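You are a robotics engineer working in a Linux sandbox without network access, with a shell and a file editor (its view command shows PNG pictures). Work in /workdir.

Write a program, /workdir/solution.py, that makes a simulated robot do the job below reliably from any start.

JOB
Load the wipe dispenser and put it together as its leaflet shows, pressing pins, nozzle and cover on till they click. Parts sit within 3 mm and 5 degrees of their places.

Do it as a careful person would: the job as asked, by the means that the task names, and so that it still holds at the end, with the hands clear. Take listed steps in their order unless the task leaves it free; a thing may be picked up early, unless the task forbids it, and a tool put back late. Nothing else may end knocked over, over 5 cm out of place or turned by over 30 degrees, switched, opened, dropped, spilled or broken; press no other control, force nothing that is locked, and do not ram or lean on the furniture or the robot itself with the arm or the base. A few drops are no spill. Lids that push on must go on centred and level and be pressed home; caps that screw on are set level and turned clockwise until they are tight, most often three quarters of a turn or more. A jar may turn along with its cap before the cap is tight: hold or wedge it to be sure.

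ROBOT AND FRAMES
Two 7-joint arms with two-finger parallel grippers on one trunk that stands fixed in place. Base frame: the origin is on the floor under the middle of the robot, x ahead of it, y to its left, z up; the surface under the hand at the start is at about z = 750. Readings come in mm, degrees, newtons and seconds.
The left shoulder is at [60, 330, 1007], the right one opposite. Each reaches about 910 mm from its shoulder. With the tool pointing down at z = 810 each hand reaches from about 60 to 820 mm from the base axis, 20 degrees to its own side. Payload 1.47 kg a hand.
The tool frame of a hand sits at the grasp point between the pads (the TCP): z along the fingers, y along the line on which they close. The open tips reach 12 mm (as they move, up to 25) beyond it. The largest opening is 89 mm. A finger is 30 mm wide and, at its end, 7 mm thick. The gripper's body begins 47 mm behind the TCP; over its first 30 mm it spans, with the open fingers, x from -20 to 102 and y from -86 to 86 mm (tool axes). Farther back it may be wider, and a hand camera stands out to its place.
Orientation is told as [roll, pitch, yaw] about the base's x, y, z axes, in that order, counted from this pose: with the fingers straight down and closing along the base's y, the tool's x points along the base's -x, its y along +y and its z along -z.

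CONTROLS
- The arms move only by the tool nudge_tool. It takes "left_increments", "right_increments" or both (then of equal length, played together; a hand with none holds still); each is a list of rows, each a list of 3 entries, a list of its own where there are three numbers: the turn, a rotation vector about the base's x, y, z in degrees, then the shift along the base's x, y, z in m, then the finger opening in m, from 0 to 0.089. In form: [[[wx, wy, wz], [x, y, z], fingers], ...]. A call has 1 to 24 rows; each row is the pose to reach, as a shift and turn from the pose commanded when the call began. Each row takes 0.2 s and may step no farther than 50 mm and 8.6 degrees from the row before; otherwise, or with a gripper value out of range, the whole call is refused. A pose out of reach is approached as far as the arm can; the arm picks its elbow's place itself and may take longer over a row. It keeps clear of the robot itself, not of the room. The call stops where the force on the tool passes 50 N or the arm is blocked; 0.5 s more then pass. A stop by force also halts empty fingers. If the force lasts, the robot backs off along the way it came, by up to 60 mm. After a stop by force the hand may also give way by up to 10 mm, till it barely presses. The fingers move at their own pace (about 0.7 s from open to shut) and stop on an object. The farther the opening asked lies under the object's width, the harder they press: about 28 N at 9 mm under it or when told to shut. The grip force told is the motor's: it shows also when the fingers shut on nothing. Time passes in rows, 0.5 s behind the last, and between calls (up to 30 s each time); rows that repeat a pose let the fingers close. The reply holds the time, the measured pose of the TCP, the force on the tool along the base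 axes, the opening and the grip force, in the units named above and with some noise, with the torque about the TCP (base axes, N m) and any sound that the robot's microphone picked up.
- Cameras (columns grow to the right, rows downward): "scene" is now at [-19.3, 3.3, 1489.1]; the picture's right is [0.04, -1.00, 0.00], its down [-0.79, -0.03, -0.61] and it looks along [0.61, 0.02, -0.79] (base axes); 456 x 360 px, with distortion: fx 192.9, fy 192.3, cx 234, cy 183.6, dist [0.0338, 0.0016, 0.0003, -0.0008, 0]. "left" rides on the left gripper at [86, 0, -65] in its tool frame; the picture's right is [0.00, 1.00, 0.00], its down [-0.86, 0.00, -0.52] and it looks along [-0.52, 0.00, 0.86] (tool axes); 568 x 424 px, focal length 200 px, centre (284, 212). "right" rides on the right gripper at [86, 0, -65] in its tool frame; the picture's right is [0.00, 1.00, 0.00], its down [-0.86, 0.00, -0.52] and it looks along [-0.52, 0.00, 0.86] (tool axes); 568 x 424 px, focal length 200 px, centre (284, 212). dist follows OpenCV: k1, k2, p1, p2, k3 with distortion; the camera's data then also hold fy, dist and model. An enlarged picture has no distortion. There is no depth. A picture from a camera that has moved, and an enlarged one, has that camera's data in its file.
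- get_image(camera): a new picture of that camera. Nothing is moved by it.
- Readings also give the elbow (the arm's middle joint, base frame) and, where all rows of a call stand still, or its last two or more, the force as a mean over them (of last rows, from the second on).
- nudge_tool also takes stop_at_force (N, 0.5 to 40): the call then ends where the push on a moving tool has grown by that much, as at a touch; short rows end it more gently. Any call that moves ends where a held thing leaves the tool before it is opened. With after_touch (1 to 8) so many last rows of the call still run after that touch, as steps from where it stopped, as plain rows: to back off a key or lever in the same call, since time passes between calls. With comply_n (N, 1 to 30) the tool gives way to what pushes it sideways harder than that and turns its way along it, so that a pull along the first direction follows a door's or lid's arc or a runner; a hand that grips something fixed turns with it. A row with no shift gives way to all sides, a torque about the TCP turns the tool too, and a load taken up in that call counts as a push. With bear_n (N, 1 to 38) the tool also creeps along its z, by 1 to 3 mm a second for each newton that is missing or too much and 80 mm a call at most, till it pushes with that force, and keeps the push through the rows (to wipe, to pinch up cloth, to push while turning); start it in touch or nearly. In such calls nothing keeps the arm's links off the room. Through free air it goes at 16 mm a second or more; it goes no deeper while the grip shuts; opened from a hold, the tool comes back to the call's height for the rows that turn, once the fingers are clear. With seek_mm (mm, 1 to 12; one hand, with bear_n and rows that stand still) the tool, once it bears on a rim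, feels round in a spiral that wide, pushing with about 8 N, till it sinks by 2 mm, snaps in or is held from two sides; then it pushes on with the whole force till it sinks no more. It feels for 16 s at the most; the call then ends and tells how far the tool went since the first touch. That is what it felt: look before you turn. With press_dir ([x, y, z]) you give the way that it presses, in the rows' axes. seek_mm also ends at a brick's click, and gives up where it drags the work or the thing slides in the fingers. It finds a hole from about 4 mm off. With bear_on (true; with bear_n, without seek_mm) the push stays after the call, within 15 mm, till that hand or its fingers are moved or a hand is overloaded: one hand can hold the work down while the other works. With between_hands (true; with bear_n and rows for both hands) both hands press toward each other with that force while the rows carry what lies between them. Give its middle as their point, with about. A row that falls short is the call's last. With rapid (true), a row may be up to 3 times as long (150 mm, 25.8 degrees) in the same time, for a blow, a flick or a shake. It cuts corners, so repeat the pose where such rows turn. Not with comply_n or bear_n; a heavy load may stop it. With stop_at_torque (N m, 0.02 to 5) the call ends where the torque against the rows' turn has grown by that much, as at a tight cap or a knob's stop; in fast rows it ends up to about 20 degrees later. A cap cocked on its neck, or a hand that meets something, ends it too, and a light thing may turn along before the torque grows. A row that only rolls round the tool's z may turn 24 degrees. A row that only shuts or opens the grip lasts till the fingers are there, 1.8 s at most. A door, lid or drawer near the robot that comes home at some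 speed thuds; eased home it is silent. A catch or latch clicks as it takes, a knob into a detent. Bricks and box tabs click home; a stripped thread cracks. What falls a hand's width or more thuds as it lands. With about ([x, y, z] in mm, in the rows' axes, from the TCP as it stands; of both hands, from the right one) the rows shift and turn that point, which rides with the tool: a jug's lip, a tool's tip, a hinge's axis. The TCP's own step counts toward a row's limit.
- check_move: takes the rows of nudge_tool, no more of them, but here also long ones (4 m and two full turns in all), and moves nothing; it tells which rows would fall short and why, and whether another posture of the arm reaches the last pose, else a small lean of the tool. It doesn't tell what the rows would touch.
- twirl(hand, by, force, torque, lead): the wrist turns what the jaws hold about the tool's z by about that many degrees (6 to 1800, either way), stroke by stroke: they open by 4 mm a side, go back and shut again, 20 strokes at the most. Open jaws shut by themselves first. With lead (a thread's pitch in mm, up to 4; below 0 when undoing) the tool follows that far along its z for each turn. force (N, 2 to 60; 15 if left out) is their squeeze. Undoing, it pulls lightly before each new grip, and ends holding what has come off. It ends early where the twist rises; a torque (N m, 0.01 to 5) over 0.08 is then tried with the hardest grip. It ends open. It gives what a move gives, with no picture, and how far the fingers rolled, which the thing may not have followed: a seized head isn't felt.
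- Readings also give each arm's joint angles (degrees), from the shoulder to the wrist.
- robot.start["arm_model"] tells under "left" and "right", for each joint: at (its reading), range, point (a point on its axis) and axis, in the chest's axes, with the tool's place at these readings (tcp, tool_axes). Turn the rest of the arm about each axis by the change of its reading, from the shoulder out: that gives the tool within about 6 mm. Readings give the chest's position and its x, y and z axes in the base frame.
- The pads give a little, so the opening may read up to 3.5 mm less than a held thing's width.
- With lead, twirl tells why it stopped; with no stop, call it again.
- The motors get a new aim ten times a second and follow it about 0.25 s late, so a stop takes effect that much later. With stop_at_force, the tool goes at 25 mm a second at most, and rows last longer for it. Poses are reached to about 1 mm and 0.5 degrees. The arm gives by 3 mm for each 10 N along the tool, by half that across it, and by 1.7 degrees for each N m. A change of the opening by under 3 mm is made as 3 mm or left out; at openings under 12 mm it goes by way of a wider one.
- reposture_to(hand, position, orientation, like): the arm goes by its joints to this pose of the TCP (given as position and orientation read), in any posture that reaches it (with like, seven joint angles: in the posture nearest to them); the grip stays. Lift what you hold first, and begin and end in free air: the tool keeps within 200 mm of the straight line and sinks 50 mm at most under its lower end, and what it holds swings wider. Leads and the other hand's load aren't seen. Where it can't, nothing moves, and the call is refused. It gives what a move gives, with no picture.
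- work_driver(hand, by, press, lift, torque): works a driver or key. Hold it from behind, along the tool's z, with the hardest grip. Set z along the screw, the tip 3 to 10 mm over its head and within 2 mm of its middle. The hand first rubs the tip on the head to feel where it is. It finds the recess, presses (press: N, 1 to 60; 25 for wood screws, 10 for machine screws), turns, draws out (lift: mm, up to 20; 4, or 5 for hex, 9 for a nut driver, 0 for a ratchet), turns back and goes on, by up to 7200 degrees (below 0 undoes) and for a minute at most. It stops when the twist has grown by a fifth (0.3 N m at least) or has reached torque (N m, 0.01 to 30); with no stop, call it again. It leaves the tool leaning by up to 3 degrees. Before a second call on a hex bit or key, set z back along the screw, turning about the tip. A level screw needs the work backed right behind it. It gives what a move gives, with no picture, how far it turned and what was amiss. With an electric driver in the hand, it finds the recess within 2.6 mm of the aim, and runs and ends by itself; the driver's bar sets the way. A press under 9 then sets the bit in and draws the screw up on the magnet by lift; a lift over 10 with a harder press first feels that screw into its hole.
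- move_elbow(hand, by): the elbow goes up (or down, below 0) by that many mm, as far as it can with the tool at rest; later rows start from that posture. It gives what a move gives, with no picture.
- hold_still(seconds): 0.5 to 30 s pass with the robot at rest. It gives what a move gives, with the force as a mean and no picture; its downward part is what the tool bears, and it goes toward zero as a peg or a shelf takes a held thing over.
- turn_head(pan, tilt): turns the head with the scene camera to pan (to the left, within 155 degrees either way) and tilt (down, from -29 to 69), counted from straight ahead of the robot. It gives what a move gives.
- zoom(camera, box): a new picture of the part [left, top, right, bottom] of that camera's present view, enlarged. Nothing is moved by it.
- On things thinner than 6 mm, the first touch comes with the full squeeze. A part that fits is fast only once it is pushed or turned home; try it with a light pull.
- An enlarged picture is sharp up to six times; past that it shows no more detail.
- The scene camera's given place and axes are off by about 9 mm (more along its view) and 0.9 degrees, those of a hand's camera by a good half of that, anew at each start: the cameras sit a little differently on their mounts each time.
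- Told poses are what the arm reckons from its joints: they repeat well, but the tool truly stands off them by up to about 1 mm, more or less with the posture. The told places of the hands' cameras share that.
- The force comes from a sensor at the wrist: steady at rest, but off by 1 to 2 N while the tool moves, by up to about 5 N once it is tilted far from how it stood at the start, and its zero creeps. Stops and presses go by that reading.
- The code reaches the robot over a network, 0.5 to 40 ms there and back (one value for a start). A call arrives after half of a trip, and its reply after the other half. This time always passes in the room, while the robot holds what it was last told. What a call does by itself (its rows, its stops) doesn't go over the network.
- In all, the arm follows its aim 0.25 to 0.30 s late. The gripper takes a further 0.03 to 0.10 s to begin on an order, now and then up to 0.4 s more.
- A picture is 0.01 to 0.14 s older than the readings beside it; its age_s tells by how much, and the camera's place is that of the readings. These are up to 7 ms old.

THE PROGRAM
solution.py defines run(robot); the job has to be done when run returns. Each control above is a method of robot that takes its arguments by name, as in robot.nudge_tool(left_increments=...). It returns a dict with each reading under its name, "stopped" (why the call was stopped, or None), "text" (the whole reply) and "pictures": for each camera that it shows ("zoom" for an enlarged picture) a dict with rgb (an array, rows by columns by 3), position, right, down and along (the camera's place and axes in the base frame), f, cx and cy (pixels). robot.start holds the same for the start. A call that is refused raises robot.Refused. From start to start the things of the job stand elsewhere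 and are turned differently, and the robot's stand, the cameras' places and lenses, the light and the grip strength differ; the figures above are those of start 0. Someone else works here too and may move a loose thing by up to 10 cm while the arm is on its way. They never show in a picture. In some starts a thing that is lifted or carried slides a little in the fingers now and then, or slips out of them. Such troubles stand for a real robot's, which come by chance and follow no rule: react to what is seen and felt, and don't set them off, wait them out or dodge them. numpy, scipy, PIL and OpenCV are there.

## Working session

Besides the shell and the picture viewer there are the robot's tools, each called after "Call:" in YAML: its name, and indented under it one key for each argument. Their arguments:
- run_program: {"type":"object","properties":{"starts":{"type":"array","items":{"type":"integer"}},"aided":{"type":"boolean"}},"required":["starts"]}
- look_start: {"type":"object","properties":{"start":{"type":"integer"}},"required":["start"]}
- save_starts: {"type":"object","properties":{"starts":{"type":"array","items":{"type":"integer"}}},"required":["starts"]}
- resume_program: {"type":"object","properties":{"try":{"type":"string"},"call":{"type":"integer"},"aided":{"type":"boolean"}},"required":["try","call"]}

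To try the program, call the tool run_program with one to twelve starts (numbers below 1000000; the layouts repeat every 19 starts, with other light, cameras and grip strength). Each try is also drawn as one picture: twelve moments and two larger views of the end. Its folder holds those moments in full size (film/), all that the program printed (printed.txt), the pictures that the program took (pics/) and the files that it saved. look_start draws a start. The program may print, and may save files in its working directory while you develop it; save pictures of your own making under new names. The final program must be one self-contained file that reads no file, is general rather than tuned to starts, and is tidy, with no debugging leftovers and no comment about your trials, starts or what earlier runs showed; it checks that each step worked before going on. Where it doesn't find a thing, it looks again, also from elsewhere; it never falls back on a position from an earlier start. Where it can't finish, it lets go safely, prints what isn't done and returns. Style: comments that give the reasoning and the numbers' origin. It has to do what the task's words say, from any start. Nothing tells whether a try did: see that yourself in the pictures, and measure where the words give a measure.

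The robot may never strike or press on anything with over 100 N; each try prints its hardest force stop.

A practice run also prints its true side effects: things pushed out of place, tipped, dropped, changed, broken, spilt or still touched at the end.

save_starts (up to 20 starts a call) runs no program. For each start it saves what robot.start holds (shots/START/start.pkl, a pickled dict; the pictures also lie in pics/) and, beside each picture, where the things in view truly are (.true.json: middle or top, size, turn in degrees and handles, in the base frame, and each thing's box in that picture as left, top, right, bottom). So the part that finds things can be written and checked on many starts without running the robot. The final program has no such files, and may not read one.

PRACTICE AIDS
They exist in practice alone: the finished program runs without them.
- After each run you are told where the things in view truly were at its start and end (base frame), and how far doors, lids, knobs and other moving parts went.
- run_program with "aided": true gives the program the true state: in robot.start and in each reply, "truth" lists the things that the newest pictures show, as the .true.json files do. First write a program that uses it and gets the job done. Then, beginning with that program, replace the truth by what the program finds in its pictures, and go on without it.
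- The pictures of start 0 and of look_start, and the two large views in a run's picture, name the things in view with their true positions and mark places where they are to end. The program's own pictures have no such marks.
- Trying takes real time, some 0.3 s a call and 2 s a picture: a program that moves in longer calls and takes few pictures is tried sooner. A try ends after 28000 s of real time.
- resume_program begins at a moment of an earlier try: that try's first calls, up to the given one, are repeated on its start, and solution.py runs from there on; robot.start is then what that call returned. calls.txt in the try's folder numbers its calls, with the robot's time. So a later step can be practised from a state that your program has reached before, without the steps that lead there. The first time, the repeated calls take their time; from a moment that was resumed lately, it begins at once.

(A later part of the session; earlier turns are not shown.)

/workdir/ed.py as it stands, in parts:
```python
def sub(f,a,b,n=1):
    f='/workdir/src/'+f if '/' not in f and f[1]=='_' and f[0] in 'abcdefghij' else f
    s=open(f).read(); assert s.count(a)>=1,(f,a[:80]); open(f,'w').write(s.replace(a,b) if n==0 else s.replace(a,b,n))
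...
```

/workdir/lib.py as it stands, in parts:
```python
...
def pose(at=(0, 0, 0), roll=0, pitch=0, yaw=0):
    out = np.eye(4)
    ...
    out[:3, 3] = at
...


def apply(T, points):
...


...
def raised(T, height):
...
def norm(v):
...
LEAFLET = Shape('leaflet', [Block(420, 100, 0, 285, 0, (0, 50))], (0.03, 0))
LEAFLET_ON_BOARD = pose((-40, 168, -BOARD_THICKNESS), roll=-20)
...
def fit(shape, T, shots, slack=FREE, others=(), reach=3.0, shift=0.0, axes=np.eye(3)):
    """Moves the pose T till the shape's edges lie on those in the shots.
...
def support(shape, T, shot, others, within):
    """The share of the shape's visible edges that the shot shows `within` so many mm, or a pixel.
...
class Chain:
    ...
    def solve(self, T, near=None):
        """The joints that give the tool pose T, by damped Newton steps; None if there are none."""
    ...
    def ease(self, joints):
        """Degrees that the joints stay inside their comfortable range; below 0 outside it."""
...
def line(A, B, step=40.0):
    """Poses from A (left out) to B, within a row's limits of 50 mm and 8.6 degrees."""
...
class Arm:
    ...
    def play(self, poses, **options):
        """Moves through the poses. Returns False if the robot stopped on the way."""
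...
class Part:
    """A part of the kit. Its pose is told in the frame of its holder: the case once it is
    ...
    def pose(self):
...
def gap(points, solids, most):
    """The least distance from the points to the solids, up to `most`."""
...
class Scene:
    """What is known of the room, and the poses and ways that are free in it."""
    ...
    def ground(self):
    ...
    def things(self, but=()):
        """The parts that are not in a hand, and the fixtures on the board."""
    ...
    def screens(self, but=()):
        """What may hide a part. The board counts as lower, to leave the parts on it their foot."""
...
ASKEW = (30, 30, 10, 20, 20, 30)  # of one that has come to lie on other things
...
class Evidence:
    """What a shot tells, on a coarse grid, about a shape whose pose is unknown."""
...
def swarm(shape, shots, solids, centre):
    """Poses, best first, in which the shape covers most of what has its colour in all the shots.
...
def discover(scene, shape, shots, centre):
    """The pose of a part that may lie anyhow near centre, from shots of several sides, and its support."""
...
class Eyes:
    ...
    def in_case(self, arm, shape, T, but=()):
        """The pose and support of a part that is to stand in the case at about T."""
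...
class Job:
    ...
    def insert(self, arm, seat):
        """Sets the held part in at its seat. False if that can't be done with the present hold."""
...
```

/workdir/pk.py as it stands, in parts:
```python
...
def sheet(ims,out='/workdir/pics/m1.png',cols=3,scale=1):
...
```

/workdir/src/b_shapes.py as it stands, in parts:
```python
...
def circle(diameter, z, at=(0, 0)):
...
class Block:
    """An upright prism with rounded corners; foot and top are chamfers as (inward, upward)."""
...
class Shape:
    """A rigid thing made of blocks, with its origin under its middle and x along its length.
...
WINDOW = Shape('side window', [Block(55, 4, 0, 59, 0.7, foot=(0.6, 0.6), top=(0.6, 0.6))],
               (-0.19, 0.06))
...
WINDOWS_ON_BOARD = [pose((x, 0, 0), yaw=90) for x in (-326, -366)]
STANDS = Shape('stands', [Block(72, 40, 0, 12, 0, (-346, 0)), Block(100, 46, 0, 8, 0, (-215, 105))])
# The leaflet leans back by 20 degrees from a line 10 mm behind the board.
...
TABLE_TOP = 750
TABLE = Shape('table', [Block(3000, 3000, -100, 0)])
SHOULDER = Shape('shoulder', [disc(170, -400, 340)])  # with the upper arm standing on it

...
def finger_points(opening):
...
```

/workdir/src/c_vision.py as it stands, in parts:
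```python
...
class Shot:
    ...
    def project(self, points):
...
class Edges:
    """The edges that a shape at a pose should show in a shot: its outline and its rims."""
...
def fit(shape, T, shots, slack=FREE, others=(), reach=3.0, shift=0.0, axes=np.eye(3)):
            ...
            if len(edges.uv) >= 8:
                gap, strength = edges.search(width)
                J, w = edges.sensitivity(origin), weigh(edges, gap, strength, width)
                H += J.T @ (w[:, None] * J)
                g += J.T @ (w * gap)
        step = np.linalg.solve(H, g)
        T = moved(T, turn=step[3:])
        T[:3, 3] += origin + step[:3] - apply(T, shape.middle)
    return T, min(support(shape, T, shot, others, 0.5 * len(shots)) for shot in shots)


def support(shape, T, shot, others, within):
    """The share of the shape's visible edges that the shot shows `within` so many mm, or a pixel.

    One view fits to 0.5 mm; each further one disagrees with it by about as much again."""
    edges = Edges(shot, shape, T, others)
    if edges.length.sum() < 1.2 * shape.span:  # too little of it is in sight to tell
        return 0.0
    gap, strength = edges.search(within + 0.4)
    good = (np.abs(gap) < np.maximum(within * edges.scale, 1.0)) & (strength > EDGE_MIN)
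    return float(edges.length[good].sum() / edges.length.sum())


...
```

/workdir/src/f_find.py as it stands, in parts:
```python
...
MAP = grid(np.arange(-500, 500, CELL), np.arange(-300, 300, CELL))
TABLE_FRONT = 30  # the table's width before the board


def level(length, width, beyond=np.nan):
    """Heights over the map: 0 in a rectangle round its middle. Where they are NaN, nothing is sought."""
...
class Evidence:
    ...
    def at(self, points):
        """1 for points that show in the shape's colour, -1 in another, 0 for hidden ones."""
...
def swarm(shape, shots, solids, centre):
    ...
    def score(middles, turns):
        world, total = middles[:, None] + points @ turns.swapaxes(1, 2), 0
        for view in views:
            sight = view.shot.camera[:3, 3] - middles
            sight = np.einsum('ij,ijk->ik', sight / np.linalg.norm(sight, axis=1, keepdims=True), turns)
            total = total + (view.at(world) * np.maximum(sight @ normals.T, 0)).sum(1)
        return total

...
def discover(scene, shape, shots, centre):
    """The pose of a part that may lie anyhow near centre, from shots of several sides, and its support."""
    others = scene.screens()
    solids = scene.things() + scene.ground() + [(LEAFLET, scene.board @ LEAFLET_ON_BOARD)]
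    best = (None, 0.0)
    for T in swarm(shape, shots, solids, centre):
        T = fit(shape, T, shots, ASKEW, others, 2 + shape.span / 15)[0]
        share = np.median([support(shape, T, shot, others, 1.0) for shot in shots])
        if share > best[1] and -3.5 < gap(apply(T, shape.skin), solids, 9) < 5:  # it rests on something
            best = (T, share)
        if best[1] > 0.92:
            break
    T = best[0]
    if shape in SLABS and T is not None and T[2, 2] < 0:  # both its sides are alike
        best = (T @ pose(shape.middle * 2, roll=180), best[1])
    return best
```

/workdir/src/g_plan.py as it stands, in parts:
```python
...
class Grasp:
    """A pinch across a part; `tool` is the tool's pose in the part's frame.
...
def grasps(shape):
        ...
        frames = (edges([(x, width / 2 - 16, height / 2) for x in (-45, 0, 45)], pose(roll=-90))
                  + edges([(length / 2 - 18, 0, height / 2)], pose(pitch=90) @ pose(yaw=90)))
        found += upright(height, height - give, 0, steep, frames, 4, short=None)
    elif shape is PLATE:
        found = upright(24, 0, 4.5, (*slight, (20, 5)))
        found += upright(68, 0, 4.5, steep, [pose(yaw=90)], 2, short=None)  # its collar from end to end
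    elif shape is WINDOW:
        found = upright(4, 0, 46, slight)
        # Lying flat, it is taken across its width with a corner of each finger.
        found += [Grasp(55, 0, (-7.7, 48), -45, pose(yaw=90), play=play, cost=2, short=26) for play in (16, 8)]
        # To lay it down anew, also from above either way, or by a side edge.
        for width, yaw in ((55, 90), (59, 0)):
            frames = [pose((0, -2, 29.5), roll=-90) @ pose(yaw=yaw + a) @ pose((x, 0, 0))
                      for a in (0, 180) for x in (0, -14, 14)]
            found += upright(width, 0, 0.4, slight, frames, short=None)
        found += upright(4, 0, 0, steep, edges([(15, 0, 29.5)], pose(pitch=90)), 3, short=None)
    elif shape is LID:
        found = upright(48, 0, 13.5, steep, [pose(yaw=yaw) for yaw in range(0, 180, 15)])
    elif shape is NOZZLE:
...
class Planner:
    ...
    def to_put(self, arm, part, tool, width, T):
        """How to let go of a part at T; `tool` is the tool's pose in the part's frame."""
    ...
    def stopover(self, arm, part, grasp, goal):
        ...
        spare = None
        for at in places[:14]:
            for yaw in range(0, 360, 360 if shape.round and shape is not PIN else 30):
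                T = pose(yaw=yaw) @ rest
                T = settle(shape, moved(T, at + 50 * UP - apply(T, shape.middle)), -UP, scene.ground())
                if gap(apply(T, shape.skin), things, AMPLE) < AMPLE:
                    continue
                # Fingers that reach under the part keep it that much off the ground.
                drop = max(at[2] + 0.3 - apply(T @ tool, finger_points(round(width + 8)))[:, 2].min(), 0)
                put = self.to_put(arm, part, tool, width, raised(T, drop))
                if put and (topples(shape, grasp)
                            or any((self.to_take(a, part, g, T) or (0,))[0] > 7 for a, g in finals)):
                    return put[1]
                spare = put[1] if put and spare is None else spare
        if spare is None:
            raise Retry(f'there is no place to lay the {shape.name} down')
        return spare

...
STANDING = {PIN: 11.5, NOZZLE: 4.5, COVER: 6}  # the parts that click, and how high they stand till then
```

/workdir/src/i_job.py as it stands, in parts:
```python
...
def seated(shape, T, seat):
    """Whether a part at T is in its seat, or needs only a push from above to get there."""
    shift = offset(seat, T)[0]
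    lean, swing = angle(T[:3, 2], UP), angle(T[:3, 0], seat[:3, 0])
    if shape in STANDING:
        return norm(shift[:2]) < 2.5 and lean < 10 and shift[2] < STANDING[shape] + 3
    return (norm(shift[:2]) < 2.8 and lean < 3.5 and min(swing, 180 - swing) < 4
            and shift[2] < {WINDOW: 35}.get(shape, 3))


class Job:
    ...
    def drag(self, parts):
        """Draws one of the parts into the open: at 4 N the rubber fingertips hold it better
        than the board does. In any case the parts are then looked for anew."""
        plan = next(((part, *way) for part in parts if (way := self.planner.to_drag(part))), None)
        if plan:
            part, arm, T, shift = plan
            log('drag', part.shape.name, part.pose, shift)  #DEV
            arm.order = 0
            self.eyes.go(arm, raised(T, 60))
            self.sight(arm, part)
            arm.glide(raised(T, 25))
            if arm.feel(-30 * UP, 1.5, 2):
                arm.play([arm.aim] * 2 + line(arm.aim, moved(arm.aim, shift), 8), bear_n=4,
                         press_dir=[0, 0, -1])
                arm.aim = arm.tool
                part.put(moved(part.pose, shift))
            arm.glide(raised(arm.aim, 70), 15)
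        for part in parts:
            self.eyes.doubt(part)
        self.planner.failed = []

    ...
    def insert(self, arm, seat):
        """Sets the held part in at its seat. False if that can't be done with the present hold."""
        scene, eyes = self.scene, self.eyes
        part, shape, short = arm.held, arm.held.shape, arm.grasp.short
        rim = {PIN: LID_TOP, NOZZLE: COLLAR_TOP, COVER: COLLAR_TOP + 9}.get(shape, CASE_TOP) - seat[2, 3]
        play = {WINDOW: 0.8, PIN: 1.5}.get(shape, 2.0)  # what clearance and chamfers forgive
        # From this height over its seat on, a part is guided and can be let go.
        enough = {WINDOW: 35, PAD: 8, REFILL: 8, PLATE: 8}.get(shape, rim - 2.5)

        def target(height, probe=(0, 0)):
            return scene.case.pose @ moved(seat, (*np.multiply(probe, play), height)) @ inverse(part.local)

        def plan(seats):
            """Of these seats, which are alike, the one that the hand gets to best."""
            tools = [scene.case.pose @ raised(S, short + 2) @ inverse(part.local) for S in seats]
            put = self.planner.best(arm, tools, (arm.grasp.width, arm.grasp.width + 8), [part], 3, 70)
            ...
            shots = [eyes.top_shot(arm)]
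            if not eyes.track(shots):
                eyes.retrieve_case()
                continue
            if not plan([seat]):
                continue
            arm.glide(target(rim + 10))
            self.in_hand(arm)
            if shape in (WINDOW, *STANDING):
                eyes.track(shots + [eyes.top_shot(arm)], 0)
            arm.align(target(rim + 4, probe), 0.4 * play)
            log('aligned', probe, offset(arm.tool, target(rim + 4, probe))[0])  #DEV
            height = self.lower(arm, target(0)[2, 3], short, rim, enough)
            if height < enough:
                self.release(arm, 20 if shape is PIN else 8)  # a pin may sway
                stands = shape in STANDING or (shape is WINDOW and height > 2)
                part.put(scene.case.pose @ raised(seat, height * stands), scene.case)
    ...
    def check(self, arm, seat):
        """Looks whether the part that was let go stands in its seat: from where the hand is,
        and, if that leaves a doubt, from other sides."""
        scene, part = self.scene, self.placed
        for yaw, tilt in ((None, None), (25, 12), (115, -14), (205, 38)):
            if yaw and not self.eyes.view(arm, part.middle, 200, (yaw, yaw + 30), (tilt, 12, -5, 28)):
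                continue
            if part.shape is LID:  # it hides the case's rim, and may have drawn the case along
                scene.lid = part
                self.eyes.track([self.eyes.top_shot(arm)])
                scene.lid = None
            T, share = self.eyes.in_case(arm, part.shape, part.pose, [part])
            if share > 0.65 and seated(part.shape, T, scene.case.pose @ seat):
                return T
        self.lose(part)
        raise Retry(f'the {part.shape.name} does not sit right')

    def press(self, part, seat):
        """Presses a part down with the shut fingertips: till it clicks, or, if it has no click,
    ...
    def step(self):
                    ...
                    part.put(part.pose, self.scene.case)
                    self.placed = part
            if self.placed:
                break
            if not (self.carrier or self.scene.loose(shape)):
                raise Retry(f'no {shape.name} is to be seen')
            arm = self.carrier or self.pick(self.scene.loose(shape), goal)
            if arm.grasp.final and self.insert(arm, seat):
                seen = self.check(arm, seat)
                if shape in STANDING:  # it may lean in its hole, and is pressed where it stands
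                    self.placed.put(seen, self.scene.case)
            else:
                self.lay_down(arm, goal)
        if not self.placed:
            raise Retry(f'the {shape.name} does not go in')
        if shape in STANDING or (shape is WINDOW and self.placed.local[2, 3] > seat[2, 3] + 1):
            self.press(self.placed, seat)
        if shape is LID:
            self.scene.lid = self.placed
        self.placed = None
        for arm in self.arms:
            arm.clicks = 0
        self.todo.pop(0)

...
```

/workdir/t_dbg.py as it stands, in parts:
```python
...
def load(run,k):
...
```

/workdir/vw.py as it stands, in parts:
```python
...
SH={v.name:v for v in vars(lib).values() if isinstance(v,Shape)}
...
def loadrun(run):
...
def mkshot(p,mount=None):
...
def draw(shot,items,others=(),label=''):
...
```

View /workdir/pics/m1.png

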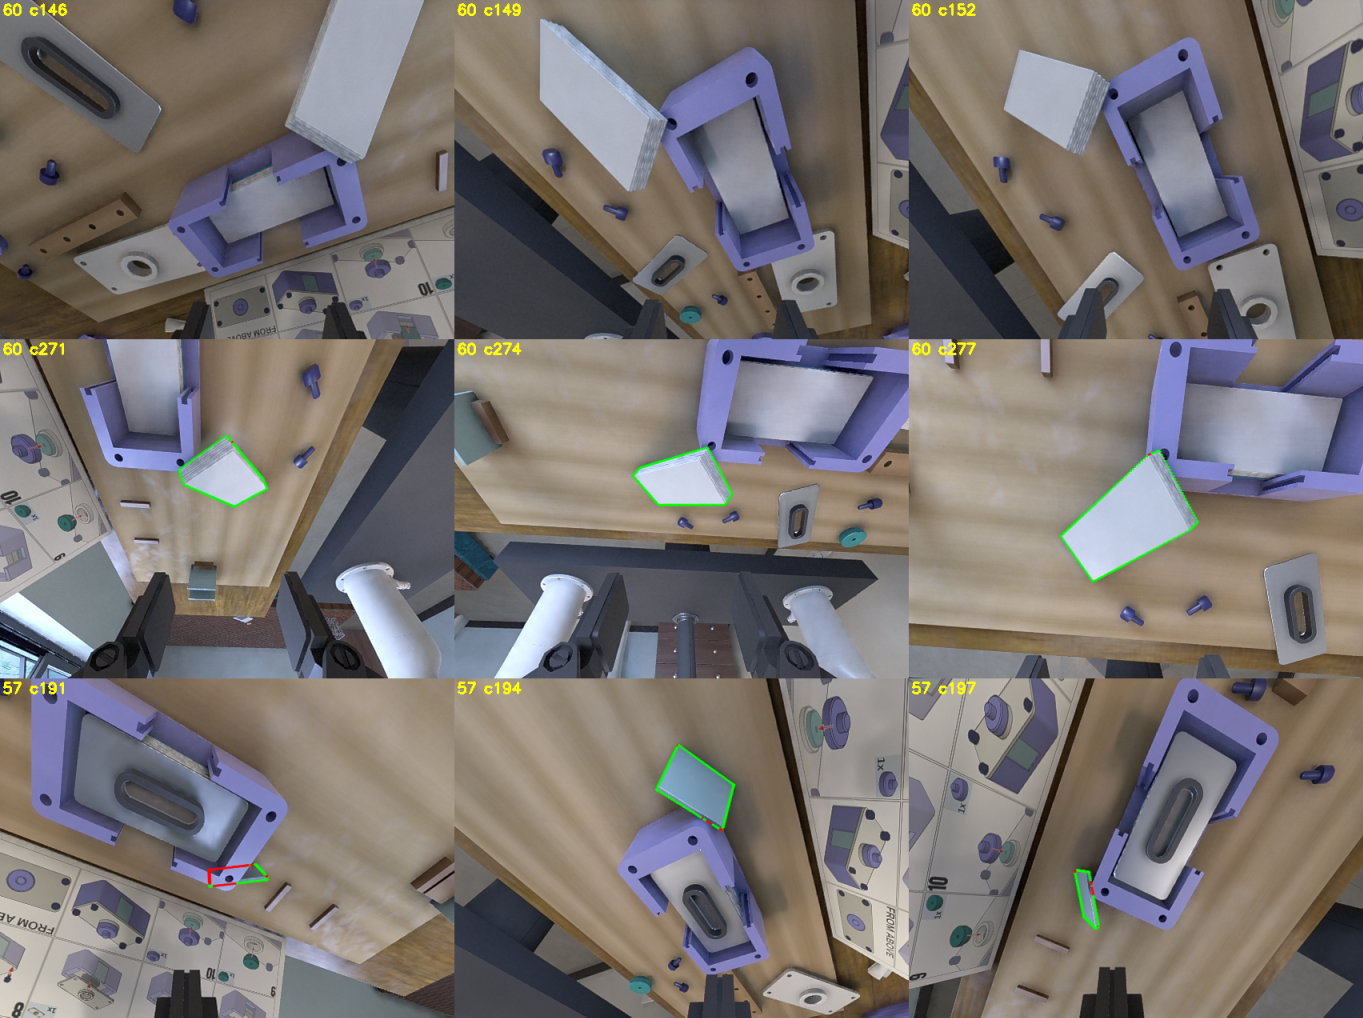

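```bash
cd /workdir && cat > t_hunt.py <<'EOF'
from vw import *
import time
def hunts(prefix):
    for d in sorted(glob.glob(f'/workdir/runs/{prefix}*/shots.pkl')):
        R=pickle.load(open(d,'rb'))
        for k,h in enumerate(R.get('hunts',[])):
            sc=Scene([]); sc.board=h['board']
            for n,T,inside in h['parts']:
                p=Part(SH[n],T); sc.parts.append(p)
                if n=='case': sc.case=p
            shots=[mkshot(R['shots'][n]) for n in h['shots']]
            tr={tuple(np.round(x['centre'])) for n in h['shots'] for x in R['shots'][n]['truth'] or [] if h['shape'] in x['name']}
            tr=[np.array(c) for c in tr if all(norm(p.middle-c)>8 for p in sc.parts if p.shape is SH[h['shape']])]
            yield d.split('/')[-2],k,h,sc,shots,tr
if __name__=='__main__':
  for pre in sys.argv[1:]:
    for name,k,h,sc,shots,tr in hunts(pre):
        sh=SH[h['shape']]; t0=time.time(); T,q=discover(sc,sh,shots,h['point'])
        near=[c for c in tr if np.abs(c-h['point'])[:2].max()<150]
        e=min([norm(apply(T,sh.middle)-c) for c in tr] or [999]) if T is not None else -1
        print(name,k,sh.name,'near' if near else 'away','q %.2f (was %.2f) err %.0f'%(q,h['share'],e),'%.0fs'%(time.time()-t0),flush=True)
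EOF
cat > /tmp/d10.py <<'EOF'
import sys; sys.path.insert(0,'/workdir')
from t_hunt import *
for name,k,h,sc,shots,tr in hunts('027_start60'):
    if k==4: Ttrue=h['T']
for name,k,h,sc,shots,tr in hunts('027_start60'):
    if k>0: break
    sh=SH[h['shape']]; solids = sc.things() + sc.ground() + [(LEAFLET, sc.board @ LEAFLET_ON_BOARD)]
    print([round(support(sh,Ttrue,s,sc.screens(),1.0),2) for s in shots], gap(apply(Ttrue,sh.skin),solids,9))
    for T in list(swarm(sh,shots,solids,h['point']))[:6]:
        T2=fit(sh,T,shots,ASKEW,sc.screens(),2+sh.span/15)[0]
        print(apply(T,sh.middle).round(),apply(T2,sh.middle).round(),[round(support(sh,T2,s,sc.screens(),1.0),2) for s in shots],round(gap(apply(T2,sh.skin),solids,9),1))
    ims=[cv2.resize(np.dstack([(Evidence(s,sh,solids).gain*127+128).astype(np.uint8)]*3),(568,424)) for s in shots]
    sheet(ims,cols=3,scale=0.7)
EOF
OMP_NUM_THREADS=1 python3 /tmp/d10.py
```

```text
[0.99, 0.99, 0.97] 0.1177196997741703
[430.  58. 777.] [429.  59. 776.] [0.42, 0.24, 0.3] -8.8
[431.  54. 784.] [433.  52. 786.] [0.51, 0.13, 0.13] -8.9
[423.  63. 774.] [427.  60. 775.] [0.43, 0.11, 0.08] -8.2
[424.  62. 780.] [429.  56. 780.] [0.47, 0.09, 0.07] -8.9
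[430.  57. 780.] [430.  57. 781.] [0.43, 0.18, 0.29] -8.6
[435.  55. 794.] [435.  55. 793.] [0.29, 0.16, 0.43] -9.0
```

View /workdir/pics/m1.png

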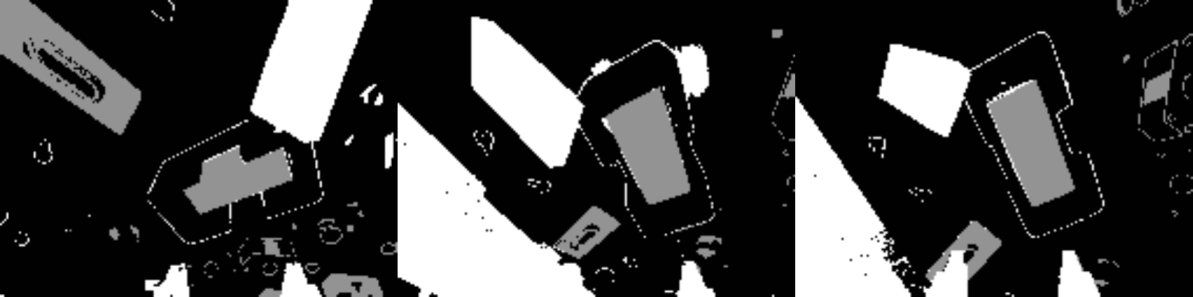

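```bash
cd /workdir && cat > /tmp/e6.py <<'EOF'
import sys; sys.path.insert(0,'/workdir')
from ed import *
sub('f_find.py',"""            sight = np.einsum('ij,ijk->ik', sight / np.linalg.norm(sight, axis=1, keepdims=True), turns)
""","""            # Each point counts by the size at which its patch of the surface shows.
            sight = np.einsum('ij,ijk->ik', sight / np.linalg.norm(sight, axis=1, keepdims=True) ** 3, turns)
""")
sub('f_find.py',"""    solids = scene.things() + scene.ground() + [(LEAFLET, scene.board @ LEAFLET_ON_BOARD)]
    best = (None, 0.0)
    for T in swarm(shape, shots, solids, centre):""","""    solids = scene.things() + scene.ground() + [(LEAFLET, scene.board @ LEAFLET_ON_BOARD)]
    best = (None, 0.0)
    for T in swarm(shape, shots, solids + [(BEYOND, scene.board)], centre):""")
sub('b_shapes.py',"SHOULDER = Shape(","""TABLE_FRONT = 30  # the table's width before the board
# Past that, the grey of floor and robot shows. It is told in the board's frame.
BEYOND = Shape('beyond', [Block(3000, 1000, -12, -11, 0, (0, -660 - TABLE_FRONT))], (0, 0.1))
SHOULDER = Shape(""")
sub('f_find.py',"TABLE_FRONT = 30  # the table's width before the board\n","")
# the pad's stand is two ribs
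sub('g_plan.py',"""        # Lying flat, it is taken across its width with a corner of each finger.
        found += [Grasp(55, 0, (-7.7, 48), -45, pose(yaw=90), play=play, cost=2, short=26) for play in (16, 8)]
""","""        # Lying flat, it is taken across its width with a corner of each finger, 10 mm from its top.
        # The other corners then meet the case's rim before the window is home.
        for tilt, cost in ((45, 2), (35, 2.5), (55, 3)):
            across, down = 15 * pose(yaw=tilt)[:2, 0]
            found += [Grasp(55, 0, (2.8 - across, 49 - down), -tilt, pose(yaw=90), play=play, cost=cost,
                            short=14 + 2 * down) for play in (16, 8)]
""")
sub('g_plan.py',"""                drop = max(at[2] + 0.3 - apply(T @ tool, finger_points(round(width + 8)))[:, 2].min(), 0)
                put = self.to_put(arm, part, tool, width, raised(T, drop))""",
"""                lowest = min(apply(T @ tool, finger_points(round(w)))[:, 2].min() for w in (width, width + 8))
                put = self.to_put(arm, part, tool, width, raised(T, max(at[2] + 0.3 - lowest, 0)))""")
sub('i_job.py',"enough = {WINDOW: 35,","enough = {WINDOW: 44,")
sub('i_job.py',"shift[2] < {WINDOW: 35}","shift[2] < {WINDOW: 46}")
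sub('i_job.py',"""            T, share = self.eyes.in_case(arm, part.shape, part.pose, [part])
            if share > 0.65 and seated(part.shape, T, scene.case.pose @ seat):
                return T
""","""            home = scene.case.pose @ seat
            # A window that was let go high in its grooves may have slid down by itself.
            for guess in [part.pose] + [home] * (part.pose[2, 3] > home[2, 3] + 3 and part.shape is WINDOW):
                T, share = self.eyes.in_case(arm, part.shape, guess, [part])
                if share > 0.65 and seated(part.shape, T, home):
                    return T
""")
sub('i_job.py',"""                seen = self.check(arm, seat)
                if shape in STANDING:  # it may lean in its hole, and is pressed where it stands
                    self.placed.put(seen, self.scene.case)
""","""                seen = self.check(arm, seat)
                if shape in (WINDOW, *STANDING):  # it is pressed where it stands
                    self.placed.put(seen, self.scene.case)
""")
sub('i_job.py',"if shape in STANDING or (shape is WINDOW and self.placed.local[2, 3] > seat[2, 3] + 1):","if shape in (WINDOW, *STANDING):")
sub('i_job.py',"""        arm.aim = arm.tool
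        arm.play(line(arm.aim, raised(arm.aim, max(TABLE_TOP + 190 - arm.aim[2, 3], 0)), 15))
""","""        # Up, over whatever may lie there now, but no farther than the arm reaches with ease.
        arm.aim, chain = arm.tool, arm.chain
        way = line(arm.aim, raised(arm.aim, max(TABLE_TOP + 190 - arm.aim[2, 3], 0)), 15)
        least = min(chain.ease(arm.joints), 0) - 5
        arm.play(list(itertools.takewhile(lambda T: chain.ease(chain.solve(T, arm.joints)) > least, way)))
""")
sub('c_vision.py',"""    return T, min(support(shape, T, shot, others, 0.5 * len(shots)) for shot in shots)
""","""    shares = [support(shape, T, shot, others, 0.5 * len(shots)) for shot in shots]
    return T, min((share for share in shares if share is not None), default=0.0)
""")
sub('c_vision.py',"""    One view fits to 0.5 mm; each further one disagrees with it by about as much again.\"\"\"
    edges = Edges(shot, shape, T, others)
    if edges.length.sum() < 1.2 * shape.span:  # too little of it is in sight to tell
        return 0.0
""","""    One view fits to 0.5 mm; each further one disagrees with it by about as much again.
    None if too little of the shape is in sight to tell.\"\"\"
    edges = Edges(shot, shape, T, others)
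    if edges.length.sum() < 1.2 * shape.span:
        return None
""")
sub('f_find.py',"np.median([support(shape, T, shot, others, 1.0) for shot in shots])","np.median([support(shape, T, shot, others, 1.0) or 0.0 for shot in shots])")
EOF
python3 /tmp/e6.py; python3 build.py lib; export OMP_NUM_THREADS=1; (python3 t_hunt.py 027_ > /tmp/a.txt 2>&1 & python3 t_hunt.py 026_start50 026_start51 026_start52 026_start53 026_start40 > /tmp/b.txt 2>&1; wait); cat /tmp/a.txt /tmp/b.txt
cat > /tmp/d11.py <<'EOF'
import sys; sys.path.insert(0,'/workdir')
from vw import *
R=loadrun('027_start57'); h=R['hunts'][0]
ims=[]
for p in R['shots']:
    if p['call'] in (298,297,296,303,302):
        s=mkshot(p); last={}
        for n,T,q in p['marks']: last[n]=(n,T,q)
        ims.append(draw(s,[(SH[n],T) for n,T,q in last.values()],label=str(p['call'])))
s=mkshot(loadrun('027_start60')['shots'][loadrun('027_start60')['hunts'][4]['shots'][0]]); B=loadrun('027_start60')['hunts'][4]['board']
im=s.raw.copy()
for x in range(-280,-150,10):
    for y in range(80,131,25):
        u=s.project(apply(B,[(x,y,8)]))[0][0]; cv2.circle(im,tuple(u.round().astype(int).tolist()),1,(255,0,0) if x%50 else (0,255,0),-1)
ims.append(cv2.resize(im[150:362,40:324],(568,424)))
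sheet(ims[-3:],cols=3,scale=0.85)
EOF
python3 /tmp/d11.py
```

```text
2097 lines
027_start57 0 side window near q 0.98 (was 0.98) err 1 4s
027_start58 0 side window near q 0.97 (was 0.98) err 3 3s
027_start60 0 wipe refill near q 1.00 (was 0.00) err 1 5s
027_start60 1 wipe refill near q 1.00 (was 0.00) err 1 5s
027_start60 2 wipe refill near q 1.00 (was 0.00) err 1 6s
027_start60 3 wipe refill near q 1.00 (was 0.00) err 1 4s
027_start60 4 wipe refill near q 1.00 (was 1.00) err 1 6s
027_start63 0 moisture pad near q 0.91 (was 0.94) err 2 5s
027_start73 0 moisture pad near q 0.99 (was 0.99) err 0 3s
027_start73 1 side window near q 0.94 (was 0.95) err 2 3s
026_start50 0 lid near q 0.96 (was 0.94) err 1 4s
026_start52 0 side window near q 0.00 (was 0.00) err -1 5s
026_start52 1 side window away q 0.00 (was 0.05) err -1 5s
026_start52 2 side window away q 0.00 (was 0.10) err -1 5s
026_start52 3 side window away q 0.00 (was 0.10) err -1 6s
026_start53 0 side window near q 0.00 (was 0.00) err -1 6s
026_start53 1 side window away q 0.09 (was 0.04) err 431 6s
026_start53 2 side window away q 0.00 (was 0.28) err -1 6s
026_start53 3 side window away q 0.00 (was 0.00) err -1 5s
026_start53 4 side window away q 0.21 (was 0.26) err 353 6s
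026_start53 5 side window away q 0.00 (was 0.19) err -1 6s
026_start53 6 side window away q 0.30 (was 0.20) err 335 6s
026_start53 7 side window near q 0.00 (was 0.00) err -1 7s
026_start53 8 side window near q 0.00 (was 0.00) err -1 5s
026_start53 9 side window away q 0.21 (was 0.09) err 348 6s
026_start53 10 side window away q 0.00 (was 0.14) err -1 5s
026_start53 11 side window away q 0.00 (was 0.40) err -1 5s
026_start53 12 side window near q 0.00 (was 0.00) err -1 6s
026_start53 13 side window near q 0.00 (was 0.00) err -1 6s
026_start53 14 side window away q 0.08 (was 0.00) err 414 5s
026_start53 15 side window away q 0.00 (was 0.06) err -1 5s
026_start53 16 side window away q 0.00 (was 0.36) err -1 5s
026_start53 17 side window near q 0.00 (was 0.66) err -1 6s
026_start53 18 side window away q 0.00 (was 0.00) err -1 4s
026_start53 19 side window away q 0.00 (was 0.00) err -1 4s
026_start53 20 side window away q 0.00 (was 0.16) err -1 6s
026_start53 21 side window away q 0.00 (was 0.18) err -1 5s
026_start53 22 side window near q 0.00 (was 0.00) err -1 5s
026_start53 23 side window near q 0.00 (was 0.00) err -1 4s
026_start53 24 side window away q 0.23 (was 0.11) err 343 5s
026_start53 25 side window away q 0.00 (was 0.17) err -1 6s
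026_start53 26 side window away q 0.17 (was 0.14) err 355 5s
026_start53 27 side window near q 0.00 (was 0.00) err -1 5s
026_start40 0 side window near q 1.00 (was 1.00) err 1 3s
026_start40 1 side window near q 0.00 (was 0.00) err -1 5s
026_start40 2 side window away q 0.00 (was 0.00) err -1 5s
026_start40 3 side window away q 0.00 (was 0.00) err -1 4s
026_start40 4 side window away q 0.22 (was 0.33) err 331 7s
026_start40 5 side window away q 0.21 (was 0.29) err 337 5s
026_start40 6 side window away q 0.17 (was 0.21) err 341 6s
026_start40 7 side window near q 0.00 (was 0.00) err -1 7s
026_start40 8 side window near q 0.00 (was 0.00) err -1 6s
026_start40 9 side window away q 0.00 (was 0.13) err -1 5s
026_start40 10 side window away q 0.00 (was 0.00) err -1 4s
026_start40 11 side window near q 0.70 (was 0.44) err 5 5s
026_start40 12 side window away q 0.00 (was 0.17) err -1 4s
026_start40 13 side window near q 0.00 (was 0.00) err -1 5s
026_start40 14 side window away q 0.34 (was 0.28) err 254 5s
026_start40 15 side window away q 0.23 (was 0.34) err 251 5s
026_start40 16 side window near q 0.71 (was 0.52) err 3 4s
026_start40 17 side window away q 0.00 (was 0.13) err -1 5s
026_start40 18 side window away q 0.00 (was 0.00) err -1 4s
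026_start40 19 side window near q 0.69 (was 0.76) err 4 5s
```

View /workdir/pics/m1.png

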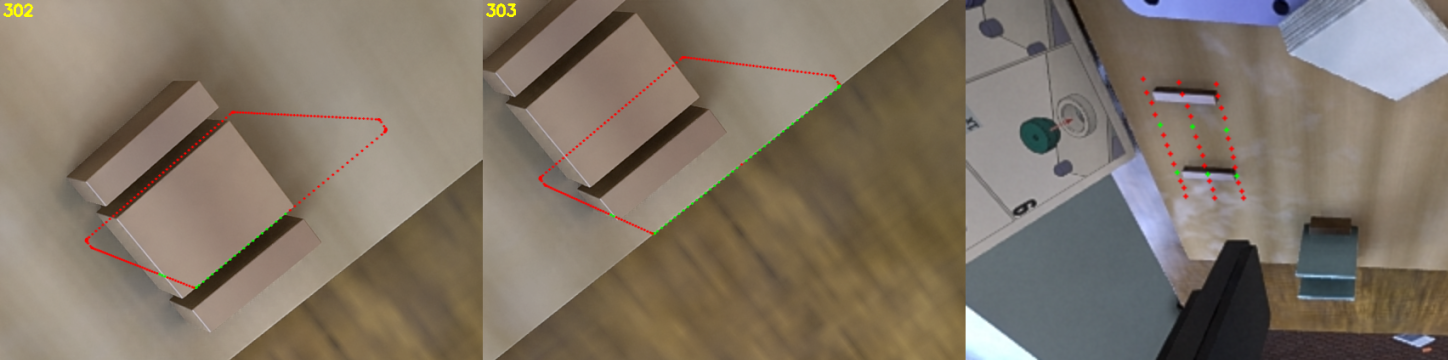

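```bash
cd /workdir && cat > /tmp/e7.py <<'EOF'
import sys; sys.path.insert(0,'/workdir')
from ed import *
sub('b_shapes.py',"STANDS = Shape('stands', [Block(72, 40, 0, 12, 0, (-346, 0)), Block(100, 46, 0, 8, 0, (-215, 105))])",
"""STANDS = Shape('stands', [Block(72, 40, 0, 12, 0, (-346, 0)),  # the windows' holder, and the pad's ribs
                          Block(12, 46, 0, 8, 0, (-176, 105)), Block(12, 46, 0, 8, 0, (-254, 105))])""")
sub('i_job.py',"        if shape in (WINDOW, *STANDING):\n            self.press(","        if shape in STANDING or (shape is WINDOW and self.placed.local[2, 3] > seat[2, 3] + 1):\n            self.press(")
EOF
python3 /tmp/e7.py; python3 build.py lib; OMP_NUM_THREADS=1 python3 t_plan.py 0 5 13 16; cat > /tmp/p1.py <<'EOF'
PICK=lambda g: {int(g.choice(4)),int(g.choice([4,5])),int(g.choice([6,6,7,9,11,12]))}
EOF
python3 build.py dev x_run.py x_drop.py /tmp/p1.py
```

```text
2098 lines
0 11s pad:l2(8) ref:l(9) ref:l(8) pla:r(9) win:l(10) win:l(10) lid:r(10) pin:r(7) pin:r(7) pin:l(10)>l0(8) pin:l6(10)>r(9) noz:l(9) cov:r(8)
5 9s pad:l(10) ref:l(9) ref:l(8) pla:l(9) win:l(10) win:l(10) lid:r3(9) pin:l(9) pin:r0(8) pin:l0(3) pin:r4(6)>r(8) noz:l(10) cov:r3(10)
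13 9s pad:l(10) ref:l(9) ref:l(9) pla:l(10) win:l2(10) win:l(10) lid:r(10) pin:l1(7) pin:r(9)>r(7) pin:r(8)>r1(7) pin:r(8)>l(10) noz:l(10) cov:r(9)
16 20s pad:l2(9) ref:l(8) ref:l2(7) pla:r(8) win:l(9) win:l2(10) lid:r(9) pin:l0(6) pin:l(8)>l0(7)[6s] pin:l(8)>l(7) pin:r1(8)>r(7)[5s] noz:l(9) cov:r(7)
2165 lines
```

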